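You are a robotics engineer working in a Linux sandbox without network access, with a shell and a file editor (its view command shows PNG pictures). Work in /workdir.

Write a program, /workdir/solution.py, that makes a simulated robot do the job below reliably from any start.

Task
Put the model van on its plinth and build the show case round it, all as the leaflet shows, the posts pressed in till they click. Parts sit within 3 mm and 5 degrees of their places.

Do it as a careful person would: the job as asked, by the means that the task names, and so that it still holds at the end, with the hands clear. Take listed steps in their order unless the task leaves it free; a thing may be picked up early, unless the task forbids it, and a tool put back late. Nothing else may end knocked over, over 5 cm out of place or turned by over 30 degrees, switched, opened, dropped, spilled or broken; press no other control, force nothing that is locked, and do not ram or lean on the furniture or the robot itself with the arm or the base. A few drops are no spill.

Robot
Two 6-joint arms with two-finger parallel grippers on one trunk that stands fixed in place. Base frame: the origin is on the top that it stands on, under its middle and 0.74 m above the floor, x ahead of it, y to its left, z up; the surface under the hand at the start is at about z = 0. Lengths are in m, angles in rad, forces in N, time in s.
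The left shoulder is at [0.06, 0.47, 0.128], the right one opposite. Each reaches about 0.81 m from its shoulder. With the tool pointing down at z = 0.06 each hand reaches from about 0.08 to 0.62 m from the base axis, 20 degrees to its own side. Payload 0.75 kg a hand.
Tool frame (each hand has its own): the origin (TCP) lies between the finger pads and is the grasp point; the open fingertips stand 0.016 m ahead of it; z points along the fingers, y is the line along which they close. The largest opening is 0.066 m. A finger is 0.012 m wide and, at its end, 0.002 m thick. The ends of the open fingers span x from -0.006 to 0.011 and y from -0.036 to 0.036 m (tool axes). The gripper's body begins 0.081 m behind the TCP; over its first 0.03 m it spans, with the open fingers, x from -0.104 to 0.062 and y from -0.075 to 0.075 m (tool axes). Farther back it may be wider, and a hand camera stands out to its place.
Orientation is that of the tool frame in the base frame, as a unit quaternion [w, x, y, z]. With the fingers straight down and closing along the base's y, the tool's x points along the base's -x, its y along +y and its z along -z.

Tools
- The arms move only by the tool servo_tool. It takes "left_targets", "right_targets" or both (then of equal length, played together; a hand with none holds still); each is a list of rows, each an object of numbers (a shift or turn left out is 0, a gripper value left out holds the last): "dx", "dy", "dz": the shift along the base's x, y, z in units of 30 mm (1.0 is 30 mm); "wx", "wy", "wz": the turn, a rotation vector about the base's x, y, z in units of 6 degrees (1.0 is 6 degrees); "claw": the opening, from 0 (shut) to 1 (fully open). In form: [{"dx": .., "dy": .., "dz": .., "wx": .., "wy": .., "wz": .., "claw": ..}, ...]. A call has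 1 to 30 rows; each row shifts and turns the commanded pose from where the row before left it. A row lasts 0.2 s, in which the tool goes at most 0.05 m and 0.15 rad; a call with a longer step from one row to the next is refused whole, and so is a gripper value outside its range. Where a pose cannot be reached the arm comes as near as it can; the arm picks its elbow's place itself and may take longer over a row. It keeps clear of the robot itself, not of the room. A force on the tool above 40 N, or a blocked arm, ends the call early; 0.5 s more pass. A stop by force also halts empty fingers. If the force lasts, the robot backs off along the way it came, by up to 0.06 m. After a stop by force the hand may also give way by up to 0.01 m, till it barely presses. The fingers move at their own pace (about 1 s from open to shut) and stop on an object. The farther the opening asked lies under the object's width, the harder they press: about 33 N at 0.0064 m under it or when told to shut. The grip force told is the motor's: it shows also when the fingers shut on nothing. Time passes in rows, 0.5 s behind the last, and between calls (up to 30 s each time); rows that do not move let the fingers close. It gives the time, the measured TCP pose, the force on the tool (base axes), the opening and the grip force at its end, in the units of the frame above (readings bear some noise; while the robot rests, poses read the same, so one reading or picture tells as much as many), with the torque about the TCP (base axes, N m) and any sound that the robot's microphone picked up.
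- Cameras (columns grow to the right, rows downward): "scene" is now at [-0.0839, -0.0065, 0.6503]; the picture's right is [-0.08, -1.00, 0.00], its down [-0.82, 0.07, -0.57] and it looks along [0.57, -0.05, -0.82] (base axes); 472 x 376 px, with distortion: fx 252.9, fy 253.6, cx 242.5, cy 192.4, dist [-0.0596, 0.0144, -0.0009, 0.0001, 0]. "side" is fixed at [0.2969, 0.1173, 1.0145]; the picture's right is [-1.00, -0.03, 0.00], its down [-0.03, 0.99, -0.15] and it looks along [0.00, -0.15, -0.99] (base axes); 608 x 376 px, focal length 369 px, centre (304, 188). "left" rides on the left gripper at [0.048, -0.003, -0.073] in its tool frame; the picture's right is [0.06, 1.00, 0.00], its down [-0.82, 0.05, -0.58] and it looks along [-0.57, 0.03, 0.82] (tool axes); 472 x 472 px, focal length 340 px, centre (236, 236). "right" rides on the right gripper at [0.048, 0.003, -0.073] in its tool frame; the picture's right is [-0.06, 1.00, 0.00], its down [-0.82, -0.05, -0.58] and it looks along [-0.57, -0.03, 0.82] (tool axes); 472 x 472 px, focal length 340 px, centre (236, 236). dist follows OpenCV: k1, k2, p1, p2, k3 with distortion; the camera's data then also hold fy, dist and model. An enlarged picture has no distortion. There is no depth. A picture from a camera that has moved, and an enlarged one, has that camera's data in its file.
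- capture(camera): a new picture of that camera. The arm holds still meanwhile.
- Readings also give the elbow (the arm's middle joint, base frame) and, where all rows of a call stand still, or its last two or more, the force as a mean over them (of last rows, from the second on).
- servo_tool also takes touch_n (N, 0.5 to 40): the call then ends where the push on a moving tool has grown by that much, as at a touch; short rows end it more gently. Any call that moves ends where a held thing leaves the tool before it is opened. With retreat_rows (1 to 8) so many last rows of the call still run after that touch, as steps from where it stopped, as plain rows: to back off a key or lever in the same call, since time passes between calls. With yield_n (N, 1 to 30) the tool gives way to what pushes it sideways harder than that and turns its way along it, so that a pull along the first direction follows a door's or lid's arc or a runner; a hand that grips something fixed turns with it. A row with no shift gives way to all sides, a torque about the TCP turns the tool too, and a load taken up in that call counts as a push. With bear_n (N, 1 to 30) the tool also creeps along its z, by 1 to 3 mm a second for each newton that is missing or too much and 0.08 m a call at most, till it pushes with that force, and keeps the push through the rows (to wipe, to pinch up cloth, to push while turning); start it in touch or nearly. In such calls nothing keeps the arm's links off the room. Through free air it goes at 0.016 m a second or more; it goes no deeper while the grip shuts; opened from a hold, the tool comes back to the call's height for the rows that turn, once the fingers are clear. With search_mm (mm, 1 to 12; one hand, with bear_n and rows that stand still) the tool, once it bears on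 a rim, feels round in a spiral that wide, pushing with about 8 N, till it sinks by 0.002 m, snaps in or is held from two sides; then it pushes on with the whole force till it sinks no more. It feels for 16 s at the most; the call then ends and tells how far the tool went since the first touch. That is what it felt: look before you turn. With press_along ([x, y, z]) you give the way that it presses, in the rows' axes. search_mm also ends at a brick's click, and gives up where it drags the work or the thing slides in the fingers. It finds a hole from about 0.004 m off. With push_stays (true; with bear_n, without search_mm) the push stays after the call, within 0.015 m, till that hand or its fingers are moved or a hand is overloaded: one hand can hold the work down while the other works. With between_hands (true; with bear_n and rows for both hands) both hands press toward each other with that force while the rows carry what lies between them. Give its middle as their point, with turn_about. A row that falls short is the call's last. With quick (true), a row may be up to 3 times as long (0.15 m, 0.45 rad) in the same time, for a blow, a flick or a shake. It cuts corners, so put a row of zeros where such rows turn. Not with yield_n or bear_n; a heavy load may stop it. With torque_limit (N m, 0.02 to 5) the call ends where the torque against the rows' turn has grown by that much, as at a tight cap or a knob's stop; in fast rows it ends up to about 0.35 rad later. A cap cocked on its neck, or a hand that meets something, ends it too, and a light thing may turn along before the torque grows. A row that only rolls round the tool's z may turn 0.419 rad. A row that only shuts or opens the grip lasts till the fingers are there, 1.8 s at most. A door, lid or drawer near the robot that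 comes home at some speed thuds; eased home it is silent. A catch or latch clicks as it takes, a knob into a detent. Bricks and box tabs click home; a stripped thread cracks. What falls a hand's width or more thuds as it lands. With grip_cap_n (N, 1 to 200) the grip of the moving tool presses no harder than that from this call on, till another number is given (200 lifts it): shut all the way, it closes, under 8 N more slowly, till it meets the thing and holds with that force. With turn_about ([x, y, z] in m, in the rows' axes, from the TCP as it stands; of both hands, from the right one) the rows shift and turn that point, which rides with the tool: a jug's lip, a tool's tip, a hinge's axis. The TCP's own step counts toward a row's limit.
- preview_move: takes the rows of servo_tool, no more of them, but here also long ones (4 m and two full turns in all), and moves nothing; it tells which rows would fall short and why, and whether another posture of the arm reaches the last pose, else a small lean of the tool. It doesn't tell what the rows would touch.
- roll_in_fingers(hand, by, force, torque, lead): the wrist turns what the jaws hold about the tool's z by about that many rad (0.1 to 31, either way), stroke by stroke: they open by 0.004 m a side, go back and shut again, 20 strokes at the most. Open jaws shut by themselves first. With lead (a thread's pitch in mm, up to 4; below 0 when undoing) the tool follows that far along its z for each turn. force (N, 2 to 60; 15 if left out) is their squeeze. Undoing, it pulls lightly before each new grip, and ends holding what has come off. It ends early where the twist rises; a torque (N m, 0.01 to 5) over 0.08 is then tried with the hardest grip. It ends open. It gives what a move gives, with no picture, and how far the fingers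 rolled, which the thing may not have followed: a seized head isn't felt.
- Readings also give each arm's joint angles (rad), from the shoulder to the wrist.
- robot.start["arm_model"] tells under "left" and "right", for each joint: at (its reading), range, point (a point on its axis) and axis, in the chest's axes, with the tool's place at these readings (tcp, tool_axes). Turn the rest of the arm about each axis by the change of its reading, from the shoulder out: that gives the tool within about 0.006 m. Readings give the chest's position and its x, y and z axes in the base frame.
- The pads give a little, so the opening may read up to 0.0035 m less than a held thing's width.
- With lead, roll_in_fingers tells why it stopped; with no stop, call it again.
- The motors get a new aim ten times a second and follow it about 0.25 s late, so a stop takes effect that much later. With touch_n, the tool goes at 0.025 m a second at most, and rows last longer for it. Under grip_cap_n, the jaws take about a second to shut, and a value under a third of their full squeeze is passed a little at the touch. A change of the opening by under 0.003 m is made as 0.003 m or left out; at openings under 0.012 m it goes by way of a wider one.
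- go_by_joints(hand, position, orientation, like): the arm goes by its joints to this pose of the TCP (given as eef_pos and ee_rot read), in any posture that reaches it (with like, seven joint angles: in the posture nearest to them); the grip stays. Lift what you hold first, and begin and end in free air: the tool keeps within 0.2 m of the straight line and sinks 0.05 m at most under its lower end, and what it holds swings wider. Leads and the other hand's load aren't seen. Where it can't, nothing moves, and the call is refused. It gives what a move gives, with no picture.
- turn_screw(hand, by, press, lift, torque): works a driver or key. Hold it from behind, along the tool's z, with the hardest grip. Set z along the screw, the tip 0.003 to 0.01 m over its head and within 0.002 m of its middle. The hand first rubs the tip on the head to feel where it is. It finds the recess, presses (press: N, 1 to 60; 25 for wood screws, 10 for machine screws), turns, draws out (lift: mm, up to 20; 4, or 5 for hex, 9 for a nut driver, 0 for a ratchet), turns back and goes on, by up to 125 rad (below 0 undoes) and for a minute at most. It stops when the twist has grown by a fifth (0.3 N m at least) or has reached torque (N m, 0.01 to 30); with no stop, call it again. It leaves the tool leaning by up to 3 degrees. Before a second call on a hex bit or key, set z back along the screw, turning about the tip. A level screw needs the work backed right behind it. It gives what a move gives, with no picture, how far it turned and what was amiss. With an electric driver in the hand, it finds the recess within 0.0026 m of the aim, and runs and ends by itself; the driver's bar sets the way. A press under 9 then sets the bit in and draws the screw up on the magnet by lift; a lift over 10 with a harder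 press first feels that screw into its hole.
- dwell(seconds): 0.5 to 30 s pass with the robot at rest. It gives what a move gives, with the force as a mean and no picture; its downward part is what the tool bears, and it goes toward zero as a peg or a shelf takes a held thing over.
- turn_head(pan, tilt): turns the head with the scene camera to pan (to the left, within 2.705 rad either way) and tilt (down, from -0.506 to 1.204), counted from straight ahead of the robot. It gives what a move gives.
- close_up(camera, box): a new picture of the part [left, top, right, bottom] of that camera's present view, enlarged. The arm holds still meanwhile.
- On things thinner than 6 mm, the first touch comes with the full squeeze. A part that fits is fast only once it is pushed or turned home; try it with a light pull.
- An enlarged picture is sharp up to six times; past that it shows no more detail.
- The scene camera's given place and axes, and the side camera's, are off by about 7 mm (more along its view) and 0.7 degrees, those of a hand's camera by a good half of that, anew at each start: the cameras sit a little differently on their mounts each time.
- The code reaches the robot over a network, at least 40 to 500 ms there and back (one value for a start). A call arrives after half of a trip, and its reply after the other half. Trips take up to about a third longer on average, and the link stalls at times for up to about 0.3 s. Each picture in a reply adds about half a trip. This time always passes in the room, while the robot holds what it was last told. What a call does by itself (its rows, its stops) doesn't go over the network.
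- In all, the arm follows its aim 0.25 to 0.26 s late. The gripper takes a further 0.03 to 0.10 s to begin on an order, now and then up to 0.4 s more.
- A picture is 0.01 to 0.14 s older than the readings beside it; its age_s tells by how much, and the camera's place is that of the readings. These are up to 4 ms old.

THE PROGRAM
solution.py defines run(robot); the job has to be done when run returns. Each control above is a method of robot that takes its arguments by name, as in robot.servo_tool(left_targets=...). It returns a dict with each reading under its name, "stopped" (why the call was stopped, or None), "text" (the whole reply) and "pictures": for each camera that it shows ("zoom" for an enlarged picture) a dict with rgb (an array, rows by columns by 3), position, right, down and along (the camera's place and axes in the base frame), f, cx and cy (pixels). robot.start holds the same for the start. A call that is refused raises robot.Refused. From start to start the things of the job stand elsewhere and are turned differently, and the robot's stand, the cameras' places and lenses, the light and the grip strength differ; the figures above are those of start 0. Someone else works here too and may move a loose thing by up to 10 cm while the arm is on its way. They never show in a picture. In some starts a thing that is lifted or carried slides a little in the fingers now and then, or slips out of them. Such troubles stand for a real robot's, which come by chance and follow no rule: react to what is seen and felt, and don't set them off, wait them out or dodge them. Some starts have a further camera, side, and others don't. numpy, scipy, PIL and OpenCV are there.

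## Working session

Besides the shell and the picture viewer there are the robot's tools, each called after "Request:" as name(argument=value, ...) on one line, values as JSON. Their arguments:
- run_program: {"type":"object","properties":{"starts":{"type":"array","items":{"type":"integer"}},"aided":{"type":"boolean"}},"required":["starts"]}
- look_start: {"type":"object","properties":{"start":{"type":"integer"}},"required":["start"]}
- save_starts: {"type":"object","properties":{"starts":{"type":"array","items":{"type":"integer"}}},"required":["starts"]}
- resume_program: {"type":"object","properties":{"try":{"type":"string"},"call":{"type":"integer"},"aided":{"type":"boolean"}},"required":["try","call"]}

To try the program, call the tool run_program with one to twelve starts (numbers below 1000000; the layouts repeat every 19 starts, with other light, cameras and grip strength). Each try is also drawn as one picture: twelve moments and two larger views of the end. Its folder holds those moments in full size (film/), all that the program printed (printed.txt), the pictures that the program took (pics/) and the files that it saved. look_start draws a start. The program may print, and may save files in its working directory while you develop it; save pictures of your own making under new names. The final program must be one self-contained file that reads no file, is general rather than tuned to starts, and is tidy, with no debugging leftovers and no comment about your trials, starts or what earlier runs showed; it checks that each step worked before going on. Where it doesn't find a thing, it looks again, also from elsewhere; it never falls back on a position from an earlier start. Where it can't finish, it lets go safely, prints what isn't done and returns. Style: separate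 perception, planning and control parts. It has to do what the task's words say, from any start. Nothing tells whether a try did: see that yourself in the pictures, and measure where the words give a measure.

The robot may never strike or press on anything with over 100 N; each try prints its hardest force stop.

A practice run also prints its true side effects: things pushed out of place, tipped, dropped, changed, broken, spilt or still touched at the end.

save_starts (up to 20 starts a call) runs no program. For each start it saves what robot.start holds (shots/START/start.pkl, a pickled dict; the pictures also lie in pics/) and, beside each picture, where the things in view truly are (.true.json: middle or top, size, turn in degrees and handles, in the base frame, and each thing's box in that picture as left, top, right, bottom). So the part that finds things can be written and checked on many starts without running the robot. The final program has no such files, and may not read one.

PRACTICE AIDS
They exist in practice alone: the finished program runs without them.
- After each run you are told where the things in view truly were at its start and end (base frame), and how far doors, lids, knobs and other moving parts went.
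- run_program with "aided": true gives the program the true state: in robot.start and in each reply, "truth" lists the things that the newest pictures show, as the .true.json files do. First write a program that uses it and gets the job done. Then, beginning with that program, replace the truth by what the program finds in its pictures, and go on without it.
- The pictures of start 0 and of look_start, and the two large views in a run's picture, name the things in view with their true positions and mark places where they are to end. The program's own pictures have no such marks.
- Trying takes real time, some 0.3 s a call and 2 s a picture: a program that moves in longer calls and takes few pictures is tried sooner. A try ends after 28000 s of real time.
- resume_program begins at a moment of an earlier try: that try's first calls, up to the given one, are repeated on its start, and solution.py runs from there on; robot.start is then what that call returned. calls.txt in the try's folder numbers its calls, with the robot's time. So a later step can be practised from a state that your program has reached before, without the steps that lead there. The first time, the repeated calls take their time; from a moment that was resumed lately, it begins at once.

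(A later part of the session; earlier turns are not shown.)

Request:
run_program(starts=[144,145,146,147,148,149,150,151,152,153,154,155])

```text
start 144: the program ran to its end; ended at 1051 s after 1083 calls; force stops 0; side effects: none; picture: runs/038_start144/film.png
truly, at the start (base frame, m): model van middle [0.46, -0.02, 0.032], turned -87.0 degrees; long pane middle [0.368, -0.256, 0.04], turned -90.0 degrees; short pane middle [0.28, -0.198, 0.04], turned -90.0 degrees; long pane middle [0.453, -0.256, 0.04], turned -90.0 degrees; short pane middle [0.28, -0.32, 0.04], turned -90.0 degrees; case lid middle [0.236, 0.192, 0.023], turned -131.0 degrees; corner post middle [0.428, 0.291, 0.045], turned -90.0 degrees; corner post middle [0.428, 0.241, 0.045], turned -90.0 degrees; corner post middle [0.428, 0.191, 0.045], turned -90.0 degrees; corner post middle [0.428, 0.141, 0.045], turned -90.0 degrees; model plinth middle [0.338, -0.02, 0.018], turned -90.0 degrees; case board middle [0.358, -0.02, 0.011], turned -90.0 degrees; case leaflet middle [0.624, -0.13, 0.133], turned -92.0 degrees; polishing cloth middle [0.315, 0.507, 0.019], its own corners [[0.46, 0.467, 0.001], [0.338, 0.456, 0.001], [0.221, 0.608, 0.018], [0.314, 0.469, 0.042]], 23% lying open
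truly, at the end (base frame, m): model van middle [0.338, -0.019, 0.049], turned -90.0 degrees; long pane middle [0.382, -0.02, 0.059], turned -90.0 degrees; short pane middle [0.337, -0.099, 0.059], turned -180.0 degrees; long pane middle [0.292, -0.02, 0.059], turned -90.0 degrees; short pane middle [0.336, 0.061, 0.059], turned -180.0 degrees; case lid middle [0.337, -0.02, 0.099], turned -90.0 degrees; corner post middle [0.382, -0.099, 0.054], turned -90.0 degrees; corner post middle [0.292, 0.06, 0.054], turned -89.0 degrees; corner post middle [0.382, 0.061, 0.054], turned -90.0 degrees; corner post middle [0.292, -0.1, 0.054], turned -90.0 degrees; polishing cloth middle [0.315, 0.507, 0.019], its own corners [[0.46, 0.467, 0.001], [0.338, 0.456, 0.001], [0.221, 0.608, 0.018], [0.314, 0.469, 0.042]], 23% lying open; orange t-shirt middle [0.531, -0.502, 0.044], its own corners (two of the hem, then the upper outer ends) [[0.523, -0.408, 0.003], [0.549, -0.512, 0.002], [0.402, -0.421, 0.012], [0.59, -0.433, 0.001]], the middle of its top edge [0.499, -0.612, 0.005], 12% lying open; case leaflet middle [0.624, -0.13, 0.133], turned -92.0 degrees; model plinth middle [0.337, -0.02, 0.018], turned -90.0 degrees
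van: it slipped out of the fingers; looking again
The show case is built.

start 145: the program ran to its end; ended at 1132 s after 1004 calls; force stops 0; side effects: none; picture: runs/038_start145/film.png
truly, at the start (base frame, m): model van middle [0.46, -0.07, 0.032], turned -87.0 degrees; long pane middle [0.368, -0.306, 0.04], turned -90.0 degrees; short pane middle [0.28, -0.248, 0.04], turned -90.0 degrees; long pane middle [0.453, -0.306, 0.04], turned -90.0 degrees; short pane middle [0.28, -0.37, 0.04], turned -90.0 degrees; case lid middle [0.244, 0.177, 0.023], turned 117.0 degrees; corner post middle [0.428, 0.241, 0.045], turned -90.0 degrees; corner post middle [0.428, 0.191, 0.045], turned -90.0 degrees; corner post middle [0.428, 0.141, 0.045], turned -90.0 degrees; corner post middle [0.428, 0.091, 0.045], turned -90.0 degrees; model plinth middle [0.338, -0.07, 0.018], turned -90.0 degrees; case board middle [0.358, -0.07, 0.011], turned -90.0 degrees; case leaflet middle [0.616, -0.053, 0.133], turned -90.0 degrees; polishing cloth middle [0.315, 0.457, 0.019], its own corners [[0.46, 0.417, 0.001], [0.338, 0.406, 0.001], [0.221, 0.558, 0.018], [0.314, 0.42, 0.042]], 23% lying open
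truly, at the end (base frame, m): model van middle [0.338, -0.069, 0.049], turned -90.0 degrees; long pane middle [0.382, -0.069, 0.059], turned -90.0 degrees; short pane middle [0.337, 0.011, 0.059], turned 0.0 degrees; long pane middle [0.292, -0.069, 0.059], turned -90.0 degrees; short pane middle [0.338, -0.149, 0.059], turned -180.0 degrees; case lid middle [0.337, -0.069, 0.099], turned 90.0 degrees; corner post middle [0.293, -0.15, 0.054], turned -90.0 degrees; corner post middle [0.292, 0.01, 0.054], turned -90.0 degrees; corner post middle [0.382, 0.011, 0.054], turned -90.0 degrees; corner post middle [0.383, -0.149, 0.054], turned -90.0 degrees; polishing cloth middle [0.315, 0.457, 0.019], its own corners [[0.46, 0.417, 0.001], [0.338, 0.406, 0.001], [0.221, 0.558, 0.018], [0.314, 0.42, 0.042]], 23% lying open; orange t-shirt middle [0.531, -0.551, 0.044], its own corners (two of the hem, then the upper outer ends) [[0.523, -0.458, 0.003], [0.549, -0.562, 0.002], [0.402, -0.471, 0.012], [0.59, -0.483, 0.001]], the middle of its top edge [0.499, -0.662, 0.005], 12% lying open
The show case is built.

start 146: the program ran to its end; ended at 981 s after 1000 calls; force stops 0; side effects: none; picture: runs/038_start146/film.png
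truly, at the start (base frame, m): model van middle [0.46, -0.02, 0.032], turned -87.0 degrees; long pane middle [0.368, -0.256, 0.04], turned -90.0 degrees; short pane middle [0.28, -0.198, 0.04], turned -90.0 degrees; long pane middle [0.453, -0.256, 0.04], turned -90.0 degrees; short pane middle [0.28, -0.32, 0.04], turned -90.0 degrees; case lid middle [0.268, 0.256, 0.023], turned -91.0 degrees; corner post middle [0.428, 0.291, 0.045], turned -90.0 degrees; corner post middle [0.428, 0.241, 0.045], turned -90.0 degrees; corner post middle [0.428, 0.191, 0.045], turned -90.0 degrees; corner post middle [0.428, 0.141, 0.045], turned -90.0 degrees; model plinth middle [0.338, -0.02, 0.018], turned -90.0 degrees; case board middle [0.358, -0.02, 0.011], turned -90.0 degrees; case leaflet middle [0.625, -0.032, 0.133], turned -92.0 degrees; orange t-shirt middle [0.531, -0.502, 0.044], its own corners (two of the hem, then the upper outer ends) [[0.523, -0.408, 0.003], [0.549, -0.512, 0.002], [0.402, -0.421, 0.012], [0.59, -0.433, 0.001]], the middle of its top edge [0.499, -0.612, 0.005], 12% lying open; polishing cloth middle [0.315, 0.507, 0.019], its own corners [[0.46, 0.467, 0.001], [0.338, 0.456, 0.001], [0.221, 0.608, 0.018], [0.314, 0.469, 0.042]], 23% lying open
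truly, at the end (base frame, m): model van middle [0.338, -0.02, 0.049], turned -90.0 degrees; long pane middle [0.383, -0.019, 0.059], turned -90.0 degrees; short pane middle [0.338, -0.099, 0.059], turned 180.0 degrees; long pane middle [0.293, -0.02, 0.059], turned -90.0 degrees; short pane middle [0.338, 0.061, 0.059], turned -180.0 degrees; case lid middle [0.338, -0.021, 0.099], turned -90.0 degrees; corner post middle [0.383, -0.1, 0.054], turned -90.0 degrees; corner post middle [0.293, 0.06, 0.054], turned -90.0 degrees; corner post middle [0.383, 0.06, 0.054], turned -90.0 degrees; corner post middle [0.293, -0.1, 0.054], turned -90.0 degrees; polishing cloth middle [0.315, 0.507, 0.019], its own corners [[0.46, 0.467, 0.001], [0.338, 0.456, 0.001], [0.221, 0.608, 0.018], [0.314, 0.469, 0.042]], 23% lying open; orange t-shirt middle [0.531, -0.502, 0.044], its own corners (two of the hem, then the upper outer ends) [[0.523, -0.408, 0.003], [0.549, -0.512, 0.002], [0.402, -0.421, 0.012], [0.59, -0.433, 0.001]], the middle of its top edge [0.499, -0.612, 0.005], 12% lying open; model plinth middle [0.338, -0.02, 0.018], turned -90.0 degrees
The show case is built.

start 147: the program ran to its end; ended at 1243 s after 1101 calls; force stops 0; side effects: none; picture: runs/038_start147/film.png
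truly, at the start (base frame, m): model van middle [0.46, -0.02, 0.032], turned -87.0 degrees; long pane middle [0.368, -0.256, 0.04], turned -90.0 degrees; short pane middle [0.28, -0.198, 0.04], turned -90.0 degrees; long pane middle [0.453, -0.256, 0.04], turned -90.0 degrees; short pane middle [0.28, -0.32, 0.04], turned -90.0 degrees; case lid middle [0.265, 0.233, 0.023], turned 148.0 degrees; corner post middle [0.428, 0.291, 0.045], turned -90.0 degrees; corner post middle [0.428, 0.241, 0.045], turned -90.0 degrees; corner post middle [0.428, 0.191, 0.045], turned -90.0 degrees; corner post middle [0.428, 0.141, 0.045], turned -90.0 degrees; model plinth middle [0.338, -0.02, 0.018], turned -90.0 degrees; case board middle [0.358, -0.02, 0.011], turned -90.0 degrees; case leaflet middle [0.633, -0.02, 0.133], turned -90.0 degrees; polishing cloth middle [0.315, 0.507, 0.019], its own corners [[0.46, 0.467, 0.001], [0.338, 0.456, 0.001], [0.221, 0.608, 0.018], [0.314, 0.469, 0.042]], 23% lying open
truly, at the end (base frame, m): model van middle [0.338, -0.019, 0.049], turned -90.0 degrees; long pane middle [0.382, -0.019, 0.059], turned -90.0 degrees; short pane middle [0.338, -0.099, 0.059], turned 180.0 degrees; long pane middle [0.292, -0.02, 0.059], turned -90.0 degrees; short pane middle [0.338, 0.061, 0.059], turned -180.0 degrees; case lid middle [0.338, -0.02, 0.099], turned 90.0 degrees; corner post middle [0.383, -0.099, 0.054], turned -90.0 degrees; corner post middle [0.383, 0.061, 0.054], turned -90.0 degrees; corner post middle [0.293, 0.061, 0.054], turned -90.0 degrees; corner post middle [0.293, -0.099, 0.054], turned -90.0 degrees; polishing cloth middle [0.315, 0.507, 0.019], its own corners [[0.46, 0.467, 0.001], [0.338, 0.456, 0.001],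 [0.221, 0.608, 0.018], [0.314, 0.469, 0.042]], 23% lying open; orange t-shirt middle [0.531, -0.502, 0.044], its own corners (two of the hem, then the upper outer ends) [[0.523, -0.408, 0.003], [0.549, -0.512, 0.002], [0.402, -0.421, 0.012], [0.59, -0.433, 0.001]], the middle of its top edge [0.499, -0.612, 0.005], 12% lying open; model plinth middle [0.338, -0.019, 0.018], turned -90.0 degrees
left pane: it has slid too far in the fingers; looking again
The show case is built.

start 148: the program ran to its end; ended at 1050 s after 994 calls; force stops 0; side effects: none; picture: runs/038_start148/film.png
truly, at the start (base frame, m): model van middle [0.46, -0.02, 0.032], turned -87.0 degrees; long pane middle [0.368, -0.256, 0.04], turned -90.0 degrees; short pane middle [0.28, -0.198, 0.04], turned -90.0 degrees; long pane middle [0.453, -0.256, 0.04], turned -90.0 degrees; short pane middle [0.28, -0.32, 0.04], turned -90.0 degrees; case lid middle [0.277, 0.195, 0.023], turned -86.0 degrees; corner post middle [0.428, 0.291, 0.045], turned -90.0 degrees; corner post middle [0.428, 0.241, 0.045], turned -90.0 degrees; corner post middle [0.428, 0.191, 0.045], turned -90.0 degrees; corner post middle [0.428, 0.141, 0.045], turned -90.0 degrees; model plinth middle [0.338, -0.02, 0.018], turned -90.0 degrees; case board middle [0.358, -0.02, 0.011], turned -90.0 degrees; case leaflet middle [0.63, -0.025, 0.133], turned -89.0 degrees; orange t-shirt middle [0.531, -0.502, 0.044], its own corners (two of the hem, then the upper outer ends) [[0.523, -0.408, 0.003], [0.549, -0.512, 0.002], [0.402, -0.421, 0.012], [0.59, -0.433, 0.001]], the middle of its top edge [0.499, -0.612, 0.005], 12% lying open
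truly, at the end (base frame, m): model van middle [0.338, -0.019, 0.049], turned -90.0 degrees; long pane middle [0.382, -0.02, 0.059], turned -90.0 degrees; short pane middle [0.338, -0.099, 0.059], turned 180.0 degrees; long pane middle [0.293, -0.019, 0.059], turned -90.0 degrees; short pane middle [0.338, 0.06, 0.059], turned -180.0 degrees; case lid middle [0.338, -0.019, 0.099], turned -90.0 degrees; corner post middle [0.383, -0.1, 0.054], turned -90.0 degrees; corner post middle [0.383, 0.06, 0.054], turned -90.0 degrees; corner post middle [0.293, 0.06, 0.054], turned -90.0 degrees; corner post middle [0.293, -0.1, 0.054], turned -91.0 degrees; polishing cloth middle [0.315, 0.507, 0.019], its own corners [[0.46, 0.467, 0.001], [0.338, 0.456, 0.001], [0.221, 0.608, 0.018], [0.314, 0.469, 0.042]], 23% lying open; orange t-shirt middle [0.531, -0.502, 0.044], its own corners (two of the hem, then the upper outer ends) [[0.523, -0.408, 0.003], [0.549, -0.512, 0.002], [0.402, -0.421, 0.012], [0.59, -0.433, 0.001]], the middle of its top edge [0.499, -0.612, 0.005], 12% lying open
The show case is built.

start 149: the program ran to its end; ended at 1210 s after 1105 calls; force stops 0; side effects: none; picture: runs/038_start149/film.png
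truly, at the start (base frame, m): model van middle [0.498, -0.003, 0.028], turned -92.0 degrees; long pane middle [0.368, -0.256, 0.04], turned -90.0 degrees; short pane middle [0.28, -0.198, 0.04], turned -90.0 degrees; long pane middle [0.453, -0.256, 0.04], turned -90.0 degrees; short pane middle [0.28, -0.32, 0.04], turned -90.0 degrees; case lid middle [0.306, 0.252, 0.023], turned 100.0 degrees; corner post middle [0.428, 0.291, 0.045], turned -90.0 degrees; corner post middle [0.428, 0.241, 0.045], turned -90.0 degrees; corner post middle [0.428, 0.191, 0.045], turned -90.0 degrees; corner post middle [0.428, 0.141, 0.045], turned -90.0 degrees; model plinth middle [0.338, -0.02, 0.018], turned -90.0 degrees; case board middle [0.358, -0.02, 0.011], turned -90.0 degrees; case leaflet middle [0.634, -0.011, 0.133], turned -90.0 degrees; polishing cloth middle [0.315, 0.507, 0.019], its own corners [[0.46, 0.467, 0.001], [0.338, 0.456, 0.001], [0.221, 0.608, 0.018], [0.314, 0.469, 0.042]], 23% lying open
truly, at the end (base frame, m): model van middle [0.338, -0.02, 0.049], turned -91.0 degrees; long pane middle [0.382, -0.02, 0.059], turned -90.0 degrees; short pane middle [0.338, -0.1, 0.059], turned 180.0 degrees; long pane middle [0.292, -0.02, 0.059], turned -90.0 degrees; short pane middle [0.337, 0.061, 0.059], turned 180.0 degrees; case lid middle [0.337, -0.02, 0.099], turned 90.0 degrees; corner post middle [0.382, -0.1, 0.054], turned -90.0 degrees; corner post middle [0.383, 0.06, 0.054], turned -91.0 degrees; corner post middle [0.293, 0.06, 0.054], turned -90.0 degrees; corner post middle [0.292, -0.1, 0.054], turned -90.0 degrees; polishing cloth middle [0.315, 0.507, 0.019], its own corners [[0.46, 0.467, 0.001], [0.338, 0.456, 0.001], [0.221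, 0.608, 0.018], [0.314, 0.469, 0.042]], 23% lying open; orange t-shirt middle [0.531, -0.502, 0.044], its own corners (two of the hem, then the upper outer ends) [[0.523, -0.408, 0.003], [0.549, -0.512, 0.002], [0.402, -0.421, 0.012], [0.59, -0.433, 0.001]], the middle of its top edge [0.499, -0.612, 0.005], 12% lying open; model plinth middle [0.337, -0.02, 0.018], turned -90.0 degrees
The show case is built.

start 150: the program ran to its end; ended at 1369 s after 1108 calls; force stops 0; side effects: none; picture: runs/038_start150/film.png
truly, at the start (base frame, m): model van middle [0.462, -0.038, 0.032], turned 63.0 degrees; long pane middle [0.368, -0.256, 0.04], turned -90.0 degrees; short pane middle [0.28, -0.198, 0.04], turned -90.0 degrees; long pane middle [0.453, -0.256, 0.04], turned -90.0 degrees; short pane middle [0.28, -0.32, 0.04], turned -90.0 degrees; case lid middle [0.26, 0.244, 0.023], turned 38.0 degrees; corner post middle [0.428, 0.291, 0.045], turned -90.0 degrees; corner post middle [0.428, 0.241, 0.045], turned -90.0 degrees; corner post middle [0.428, 0.191, 0.045], turned -90.0 degrees; corner post middle [0.428, 0.141, 0.045], turned -90.0 degrees; model plinth middle [0.338, -0.02, 0.018], turned -90.0 degrees; case board middle [0.358, -0.02, 0.011], turned -90.0 degrees; case leaflet middle [0.631, 0.009, 0.133], turned -91.0 degrees; polishing cloth middle [0.315, 0.507, 0.019], its own corners [[0.46, 0.467, 0.001], [0.338, 0.456, 0.001], [0.221, 0.608, 0.018], [0.314, 0.469, 0.042]], 23% lying open
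truly, at the end (base frame, m): model van middle [0.337, -0.02, 0.049], turned -90.0 degrees; long pane middle [0.382, -0.02, 0.059], turned -90.0 degrees; short pane middle [0.336, -0.099, 0.059], turned 180.0 degrees; long pane middle [0.292, -0.019, 0.059], turned -90.0 degrees; short pane middle [0.338, 0.06, 0.059], turned 180.0 degrees; case lid middle [0.337, -0.02, 0.099], turned 90.0 degrees; corner post middle [0.382, -0.1, 0.054], turned -90.0 degrees; corner post middle [0.382, 0.06, 0.054], turned -90.0 degrees; corner post middle [0.292, 0.06, 0.054], turned -90.0 degrees; corner post middle [0.292, -0.1, 0.054], turned -90.0 degrees; polishing cloth middle [0.315, 0.507, 0.019], its own corners [[0.46, 0.467, 0.001], [0.338, 0.456, 0.001], [0.221, 0.608, 0.018], [0.314, 0.469, 0.042]], 23% lying open; orange t-shirt middle [0.531, -0.502, 0.044], its own corners (two of the hem, then the upper outer ends) [[0.523, -0.408, 0.003], [0.549, -0.512, 0.002], [0.402, -0.421, 0.012], [0.59, -0.433, 0.001]], the middle of its top edge [0.499, -0.612, 0.005], 12% lying open
The show case is built.

start 151: the program ran to its end; ended at 1274 s after 1077 calls; force stops 0; side effects: none; picture: runs/038_start151/film.png
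truly, at the start (base frame, m): model van middle [0.48, -0.054, 0.032], turned -91.0 degrees; long pane middle [0.368, -0.256, 0.04], turned -90.0 degrees; short pane middle [0.28, -0.198, 0.04], turned -90.0 degrees; long pane middle [0.453, -0.256, 0.04], turned -90.0 degrees; short pane middle [0.28, -0.32, 0.04], turned -90.0 degrees; case lid middle [0.296, 0.252, 0.023], turned -105.0 degrees; corner post middle [0.428, 0.291, 0.045], turned -90.0 degrees; corner post middle [0.428, 0.241, 0.045], turned -90.0 degrees; corner post middle [0.428, 0.191, 0.045], turned -90.0 degrees; corner post middle [0.428, 0.141, 0.045], turned -90.0 degrees; model plinth middle [0.338, -0.02, 0.018], turned -90.0 degrees; case board middle [0.358, -0.02, 0.011], turned -90.0 degrees; case leaflet middle [0.633, -0.02, 0.133], turned -90.0 degrees; polishing cloth middle [0.315, 0.507, 0.019], its own corners [[0.46, 0.467, 0.001], [0.338, 0.456, 0.001], [0.221, 0.608, 0.018], [0.314, 0.47, 0.042]], 23% lying open
truly, at the end (base frame, m): model van middle [0.337, -0.02, 0.049], turned -90.0 degrees; long pane middle [0.382, -0.019, 0.059], turned -90.0 degrees; short pane middle [0.337, -0.099, 0.059], turned -180.0 degrees; long pane middle [0.292, -0.019, 0.059], turned -90.0 degrees; short pane middle [0.337, 0.061, 0.059], turned -180.0 degrees; case lid middle [0.338, -0.02, 0.099], turned -90.0 degrees; corner post middle [0.382, -0.099, 0.054], turned -90.0 degrees; corner post middle [0.382, 0.061, 0.054], turned -90.0 degrees; corner post middle [0.292, 0.061, 0.054], turned -90.0 degrees; corner post middle [0.292, -0.099, 0.054], turned -90.0 degrees; polishing cloth middle [0.315, 0.507, 0.019], its own corners [[0.46, 0.467, 0.001], [0.338, 0.456, 0.001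], [0.221, 0.608, 0.018], [0.314, 0.47, 0.042]], 23% lying open; orange t-shirt middle [0.531, -0.501, 0.044], its own corners (two of the hem, then the upper outer ends) [[0.523, -0.408, 0.003], [0.549, -0.512, 0.002], [0.402, -0.421, 0.012], [0.59, -0.433, 0.001]], the middle of its top edge [0.499, -0.612, 0.005], 12% lying open; model plinth middle [0.337, -0.019, 0.018], turned -90.0 degrees
The show case is built.

start 152: the program ran to its end; ended at 1100 s after 1069 calls; force stops 0; side effects: none; picture: runs/038_start152/film.png
truly, at the start (base frame, m): model van middle [0.468, -0.079, 0.032], turned 128.0 degrees; long pane middle [0.368, -0.256, 0.04], turned -90.0 degrees; short pane middle [0.28, -0.198, 0.04], turned -90.0 degrees; long pane middle [0.453, -0.256, 0.04], turned -90.0 degrees; short pane middle [0.28, -0.32, 0.04], turned -90.0 degrees; case lid middle [0.217, 0.186, 0.023], turned -5.0 degrees; corner post middle [0.428, 0.291, 0.045], turned -90.0 degrees; corner post middle [0.428, 0.241, 0.045], turned -90.0 degrees; corner post middle [0.428, 0.191, 0.045], turned -90.0 degrees; corner post middle [0.428, 0.141, 0.045], turned -90.0 degrees; model plinth middle [0.338, -0.02, 0.018], turned -90.0 degrees; case board middle [0.358, -0.02, 0.011], turned -90.0 degrees; case leaflet middle [0.633, -0.02, 0.133], turned -90.0 degrees; polishing cloth middle [0.315, 0.507, 0.019], its own corners [[0.46, 0.467, 0.001], [0.338, 0.456, 0.001], [0.221, 0.608, 0.018], [0.314, 0.47, 0.042]], 23% lying open
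truly, at the end (base frame, m): model van middle [0.337, -0.019, 0.049], turned -90.0 degrees; long pane middle [0.382, -0.02, 0.059], turned -90.0 degrees; short pane middle [0.337, -0.099, 0.059], turned -180.0 degrees; long pane middle [0.292, -0.019, 0.059], turned -90.0 degrees; short pane middle [0.337, 0.061, 0.059], turned -180.0 degrees; case lid middle [0.338, -0.02, 0.099], turned -90.0 degrees; corner post middle [0.292, 0.06, 0.054], turned -90.0 degrees; corner post middle [0.382, 0.06, 0.054], turned -90.0 degrees; corner post middle [0.292, -0.1, 0.054], turned -90.0 degrees; corner post middle [0.382, -0.1, 0.054], turned -90.0 degrees; polishing cloth middle [0.315, 0.507, 0.019], its own corners [[0.46, 0.467, 0.001], [0.338, 0.456, 0.001], [0.221, 0.608, 0.018], [0.314, 0.47, 0.042]], 23% lying open; orange t-shirt middle [0.531, -0.501, 0.044], its own corners (two of the hem, then the upper outer ends) [[0.523, -0.408, 0.003], [0.549, -0.512, 0.002], [0.402, -0.421, 0.012], [0.59, -0.433, 0.001]], the middle of its top edge [0.499, -0.612, 0.005], 12% lying open
The show case is built.

start 153: the program ran to its end; ended at 1298 s after 983 calls; force stops 0; side effects: none; picture: runs/038_start153/film.png
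truly, at the start (base frame, m): model van middle [0.466, -0.001, 0.032], turned -96.0 degrees; long pane middle [0.368, -0.256, 0.04], turned -90.0 degrees; short pane middle [0.28, -0.198, 0.04], turned -90.0 degrees; long pane middle [0.453, -0.256, 0.04], turned -90.0 degrees; short pane middle [0.28, -0.32, 0.04], turned -90.0 degrees; case lid middle [0.225, 0.271, 0.023], turned 48.0 degrees; corner post middle [0.428, 0.291, 0.045], turned -90.0 degrees; corner post middle [0.428, 0.241, 0.045], turned -90.0 degrees; corner post middle [0.428, 0.191, 0.045], turned -90.0 degrees; corner post middle [0.428, 0.141, 0.045], turned -90.0 degrees; model plinth middle [0.338, -0.02, 0.018], turned -90.0 degrees; case board middle [0.358, -0.02, 0.011], turned -90.0 degrees; case leaflet middle [0.619, -0.013, 0.133], turned -89.0 degrees
truly, at the end (base frame, m): model van middle [0.338, -0.019, 0.049], turned -90.0 degrees; long pane middle [0.383, -0.019, 0.059], turned -90.0 degrees; short pane middle [0.338, -0.1, 0.059], turned 180.0 degrees; long pane middle [0.293, -0.019, 0.059], turned -90.0 degrees; short pane middle [0.338, 0.061, 0.059], turned -180.0 degrees; case lid middle [0.338, -0.02, 0.099], turned 90.0 degrees; corner post middle [0.383, -0.099, 0.054], turned -90.0 degrees; corner post middle [0.383, 0.061, 0.054], turned -91.0 degrees; corner post middle [0.293, 0.061, 0.054], turned -90.0 degrees; corner post middle [0.293, -0.099, 0.054], turned -90.0 degrees; polishing cloth middle [0.315, 0.507, 0.019], its own corners [[0.46, 0.467, 0.001], [0.338, 0.456, 0.001], [0.221, 0.608, 0.018], [0.314, 0.47, 0.042]], 23% lying open; orange t-shirt middle [0.531, -0.501, 0.044], its own corners (two of the hem, then the upper outer ends) [[0.523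, -0.408, 0.003], [0.549, -0.512, 0.002], [0.402, -0.421, 0.012], [0.59, -0.433, 0.001]], the middle of its top edge [0.499, -0.612, 0.005], 12% lying open; model plinth middle [0.338, -0.019, 0.018], turned -90.0 degrees
The show case is built.

start 154: the program ran to its end; ended at 875 s after 966 calls; force stops 0; side effects: none; picture: runs/038_start154/film.png
truly, at the start (base frame, m): model van middle [0.45, -0.109, 0.032], turned -89.0 degrees; long pane middle [0.368, -0.306, 0.04], turned -90.0 degrees; short pane middle [0.28, -0.248, 0.04], turned -90.0 degrees; long pane middle [0.453, -0.306, 0.04], turned -90.0 degrees; short pane middle [0.28, -0.37, 0.04], turned -90.0 degrees; case lid middle [0.31, 0.225, 0.023], turned 59.0 degrees; corner post middle [0.428, 0.241, 0.045], turned -90.0 degrees; corner post middle [0.428, 0.191, 0.045], turned -90.0 degrees; corner post middle [0.428, 0.141, 0.045], turned -90.0 degrees; corner post middle [0.428, 0.091, 0.045], turned -90.0 degrees; model plinth middle [0.338, -0.07, 0.018], turned -90.0 degrees; case board middle [0.358, -0.07, 0.011], turned -90.0 degrees; case leaflet middle [0.634, -0.09, 0.133], turned -90.0 degrees
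truly, at the end (base frame, m): model van middle [0.337, -0.069, 0.049], turned -90.0 degrees; long pane middle [0.382, -0.069, 0.059], turned -90.0 degrees; short pane middle [0.338, 0.011, 0.059], turned 0.0 degrees; long pane middle [0.293, -0.069, 0.059], turned -90.0 degrees; short pane middle [0.338, -0.149, 0.059], turned 180.0 degrees; case lid middle [0.337, -0.07, 0.099], turned 90.0 degrees; corner post middle [0.292, 0.01, 0.054], turned -90.0 degrees; corner post middle [0.382, 0.011, 0.054], turned -90.0 degrees; corner post middle [0.293, -0.15, 0.054], turned -90.0 degrees; corner post middle [0.383, -0.149, 0.054], turned -90.0 degrees; polishing cloth middle [0.315, 0.457, 0.019], its own corners [[0.46, 0.417, 0.001], [0.338, 0.406, 0.001], [0.221, 0.558, 0.018], [0.314, 0.42, 0.042]], 23% lying open; orange t-shirt middle [0.531, -0.551, 0.044], its own corners (two of the hem, then the upper outer ends) [[0.523, -0.458, 0.003], [0.549, -0.562, 0.002], [0.402, -0.471, 0.012], [0.59, -0.483, 0.001]], the middle of its top edge [0.499, -0.662, 0.005], 12% lying open
The show case is built.

start 155: the program ran to its end; ended at 1320 s after 1034 calls; force stops 0; side effects: none; picture: runs/038_start155/film.png
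truly, at the start (base frame, m): model van middle [0.464, -0.083, 0.032], turned -92.0 degrees; long pane middle [0.368, -0.256, 0.04], turned -90.0 degrees; short pane middle [0.28, -0.198, 0.04], turned -90.0 degrees; long pane middle [0.453, -0.256, 0.04], turned -90.0 degrees; short pane middle [0.28, -0.32, 0.04], turned -90.0 degrees; case lid middle [0.232, 0.194, 0.023], turned -64.0 degrees; corner post middle [0.428, 0.291, 0.045], turned -90.0 degrees; corner post middle [0.428, 0.241, 0.045], turned -90.0 degrees; corner post middle [0.428, 0.191, 0.045], turned -90.0 degrees; corner post middle [0.428, 0.141, 0.045], turned -90.0 degrees; model plinth middle [0.338, -0.02, 0.018], turned -90.0 degrees; case board middle [0.358, -0.02, 0.011], turned -90.0 degrees; case leaflet middle [0.62, -0.04, 0.133], turned -91.0 degrees; polishing cloth middle [0.315, 0.507, 0.019], its own corners [[0.46, 0.467, 0.001], [0.338, 0.456, 0.001], [0.221, 0.608, 0.018], [0.314, 0.469, 0.042]], 23% lying open; orange t-shirt middle [0.531, -0.502, 0.044], its own corners (two of the hem, then the upper outer ends) [[0.523, -0.408, 0.003], [0.549, -0.512, 0.002], [0.402, -0.421, 0.012], [0.59, -0.433, 0.001]], the middle of its top edge [0.499, -0.612, 0.005], 12% lying open
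truly, at the end (base frame, m): model van middle [0.338, -0.02, 0.049], turned -90.0 degrees; long pane middle [0.382, -0.019, 0.059], turned -90.0 degrees; short pane middle [0.337, -0.099, 0.059], turned 180.0 degrees; long pane middle [0.292, -0.02, 0.059], turned -90.0 degrees; short pane middle [0.337, 0.06, 0.059], turned -180.0 degrees; case lid middle [0.338, -0.02, 0.099], turned -90.0 degrees; corner post middle [0.382, -0.1, 0.054], turned -90.0 degrees; corner post middle [0.382, 0.06, 0.054], turned -90.0 degrees; corner post middle [0.292, 0.06, 0.054], turned -90.0 degrees; corner post middle [0.292, -0.1, 0.054], turned -90.0 degrees; polishing cloth middle [0.315, 0.507, 0.019], its own corners [[0.46, 0.467, 0.001], [0.338, 0.456, 0.001], [0.221, 0.608, 0.018], [0.314, 0.469, 0.042]], 23% lying open; orange t-shirt middle [0.531, -0.502, 0.044], its own corners (two of the hem, then the upper outer ends) [[0.523, -0.408, 0.003], [0.549, -0.512, 0.002], [0.402, -0.421, 0.012], [0.59, -0.433, 0.001]], the middle of its top edge [0.499, -0.612, 0.005], 12% lying open
The show case is built.
```

```bash
cd /workdir && md5sum solution.py; ls runs/038_start144 | head; head -5 runs/038_start144/calls.txt; for d in runs/038_start1*; do echo $d snaps $(grep -ci 'snap\|click' $d/calls.txt) thuds $(grep -ci thud $d/calls.txt) left $(grep -c 'left the tool' $d/calls.txt) reach $(grep -c 'out of reach' $d/calls.txt); done; python - <<'EOF'
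import cv2,glob,numpy as np
ims=[]
for d in sorted(glob.glob('/workdir/runs/038_start1*')):
    im=cv2.imread(sorted(glob.glob(d+'/film/*'))[-1]); c=cv2.resize(im[90:300,140:500],None,fx=1.1,fy=1.1,interpolation=cv2.INTER_CUBIC)
    cv2.putText(c,d[-3:],(5,20),0,0.6,(0,255,255),2); ims.append(c)
cv2.imwrite('/tmp/v.png',np.vstack([np.hstack(ims[k:k+4]) for k in(0,4,8)]))
EOF
```

```text
df9723ad4f143ca37156d87f616f084f  solution.py
calls.txt
film
film.png
pics
printed.txt
solution.py
1 5.0 s servo_tool
2 10.0 s servo_tool
3 11.1 s turn_head
4 13.2 s dwell
5 13.2 s close_up
runs/038_start144 snaps 0 thuds 0 left 0 reach 0
runs/038_start145 snaps 0 thuds 0 left 0 reach 0
runs/038_start146 snaps 0 thuds 0 left 0 reach 0
runs/038_start147 snaps 0 thuds 0 left 0 reach 0
runs/038_start148 snaps 0 thuds 0 left 0 reach 0
runs/038_start149 snaps 0 thuds 0 left 0 reach 0
runs/038_start150 snaps 0 thuds 0 left 0 reach 0
runs/038_start151 snaps 0 thuds 0 left 0 reach 0
runs/038_start152 snaps 0 thuds 0 left 0 reach 0
runs/038_start153 snaps 0 thuds 0 left 0 reach 0
runs/038_start154 snaps 0 thuds 0 left 0 reach 0
runs/038_start155 snaps 0 thuds 0 left 0 reach 0
```

View /tmp/v.png

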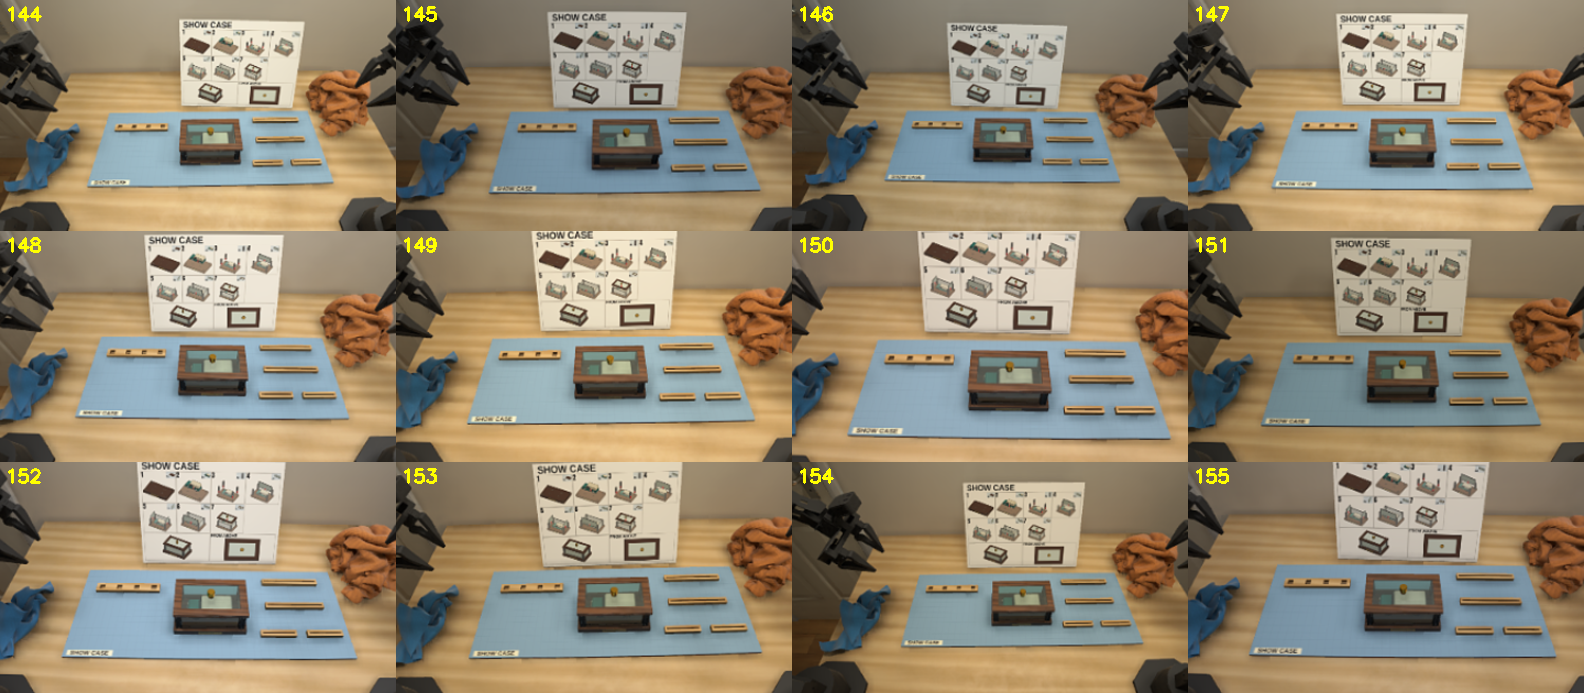

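View /workdir/runs/038_start144/film.png

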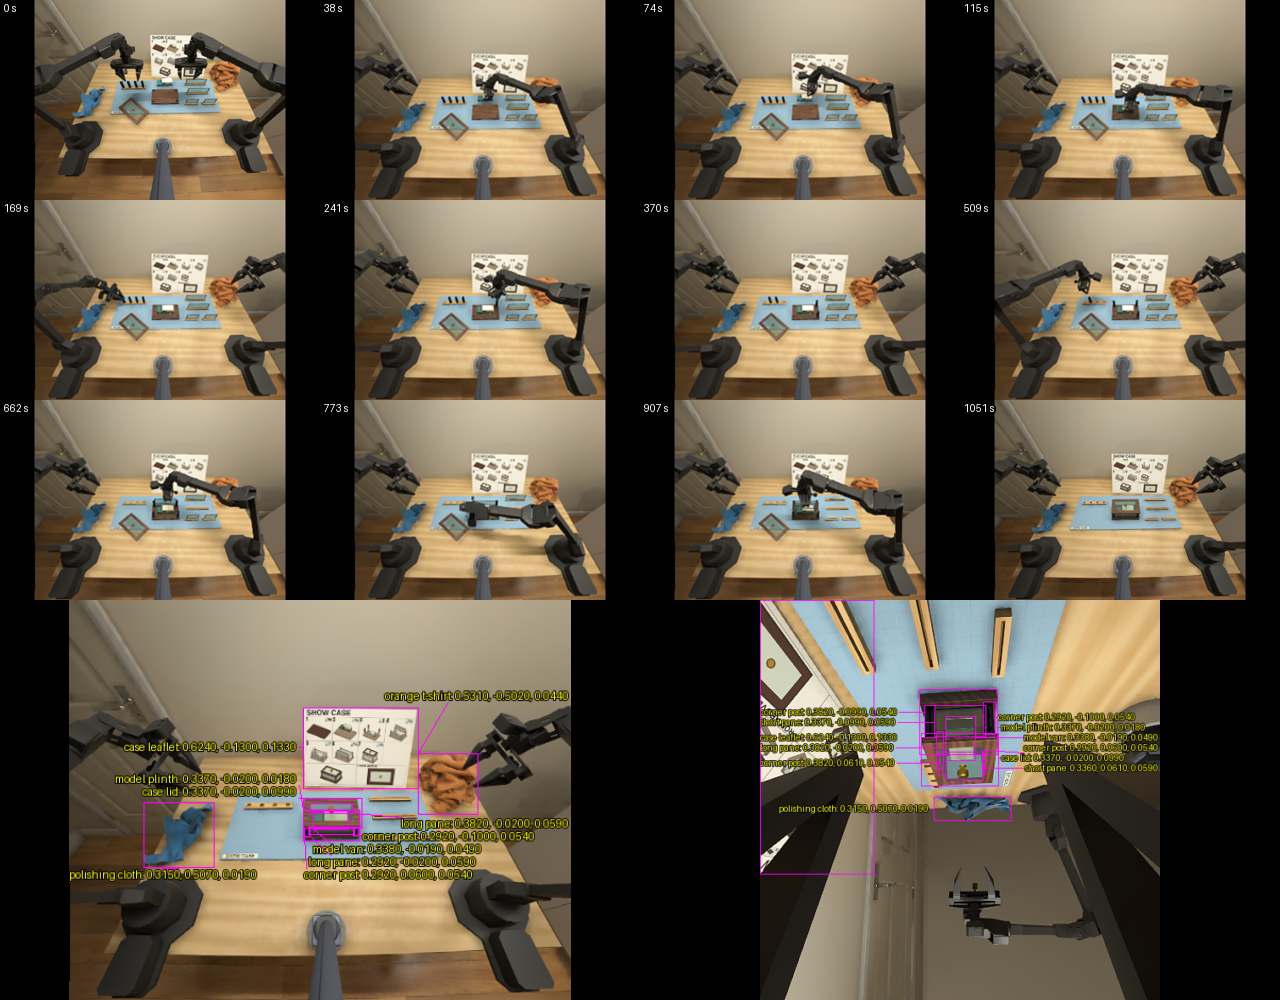

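```bash
cd /workdir && md5sum solution.py && wc -l solution.py && python -m py_compile solution.py && echo compiled && grep -nE "open\(|np\.load|pickle|imread|imwrite|truth|\.save\(" solution.py | head; ls -dt */ | head; ls -dt tries/* 2>/dev/null | head -15
```

```text
df9723ad4f143ca37156d87f616f084f  solution.py
2077 solution.py
compiled
__pycache__/
runs/
src_v38/
src/
src_v37/
lk/
src_v32/
src_v31/
src_v26pre/
src_v23/
```

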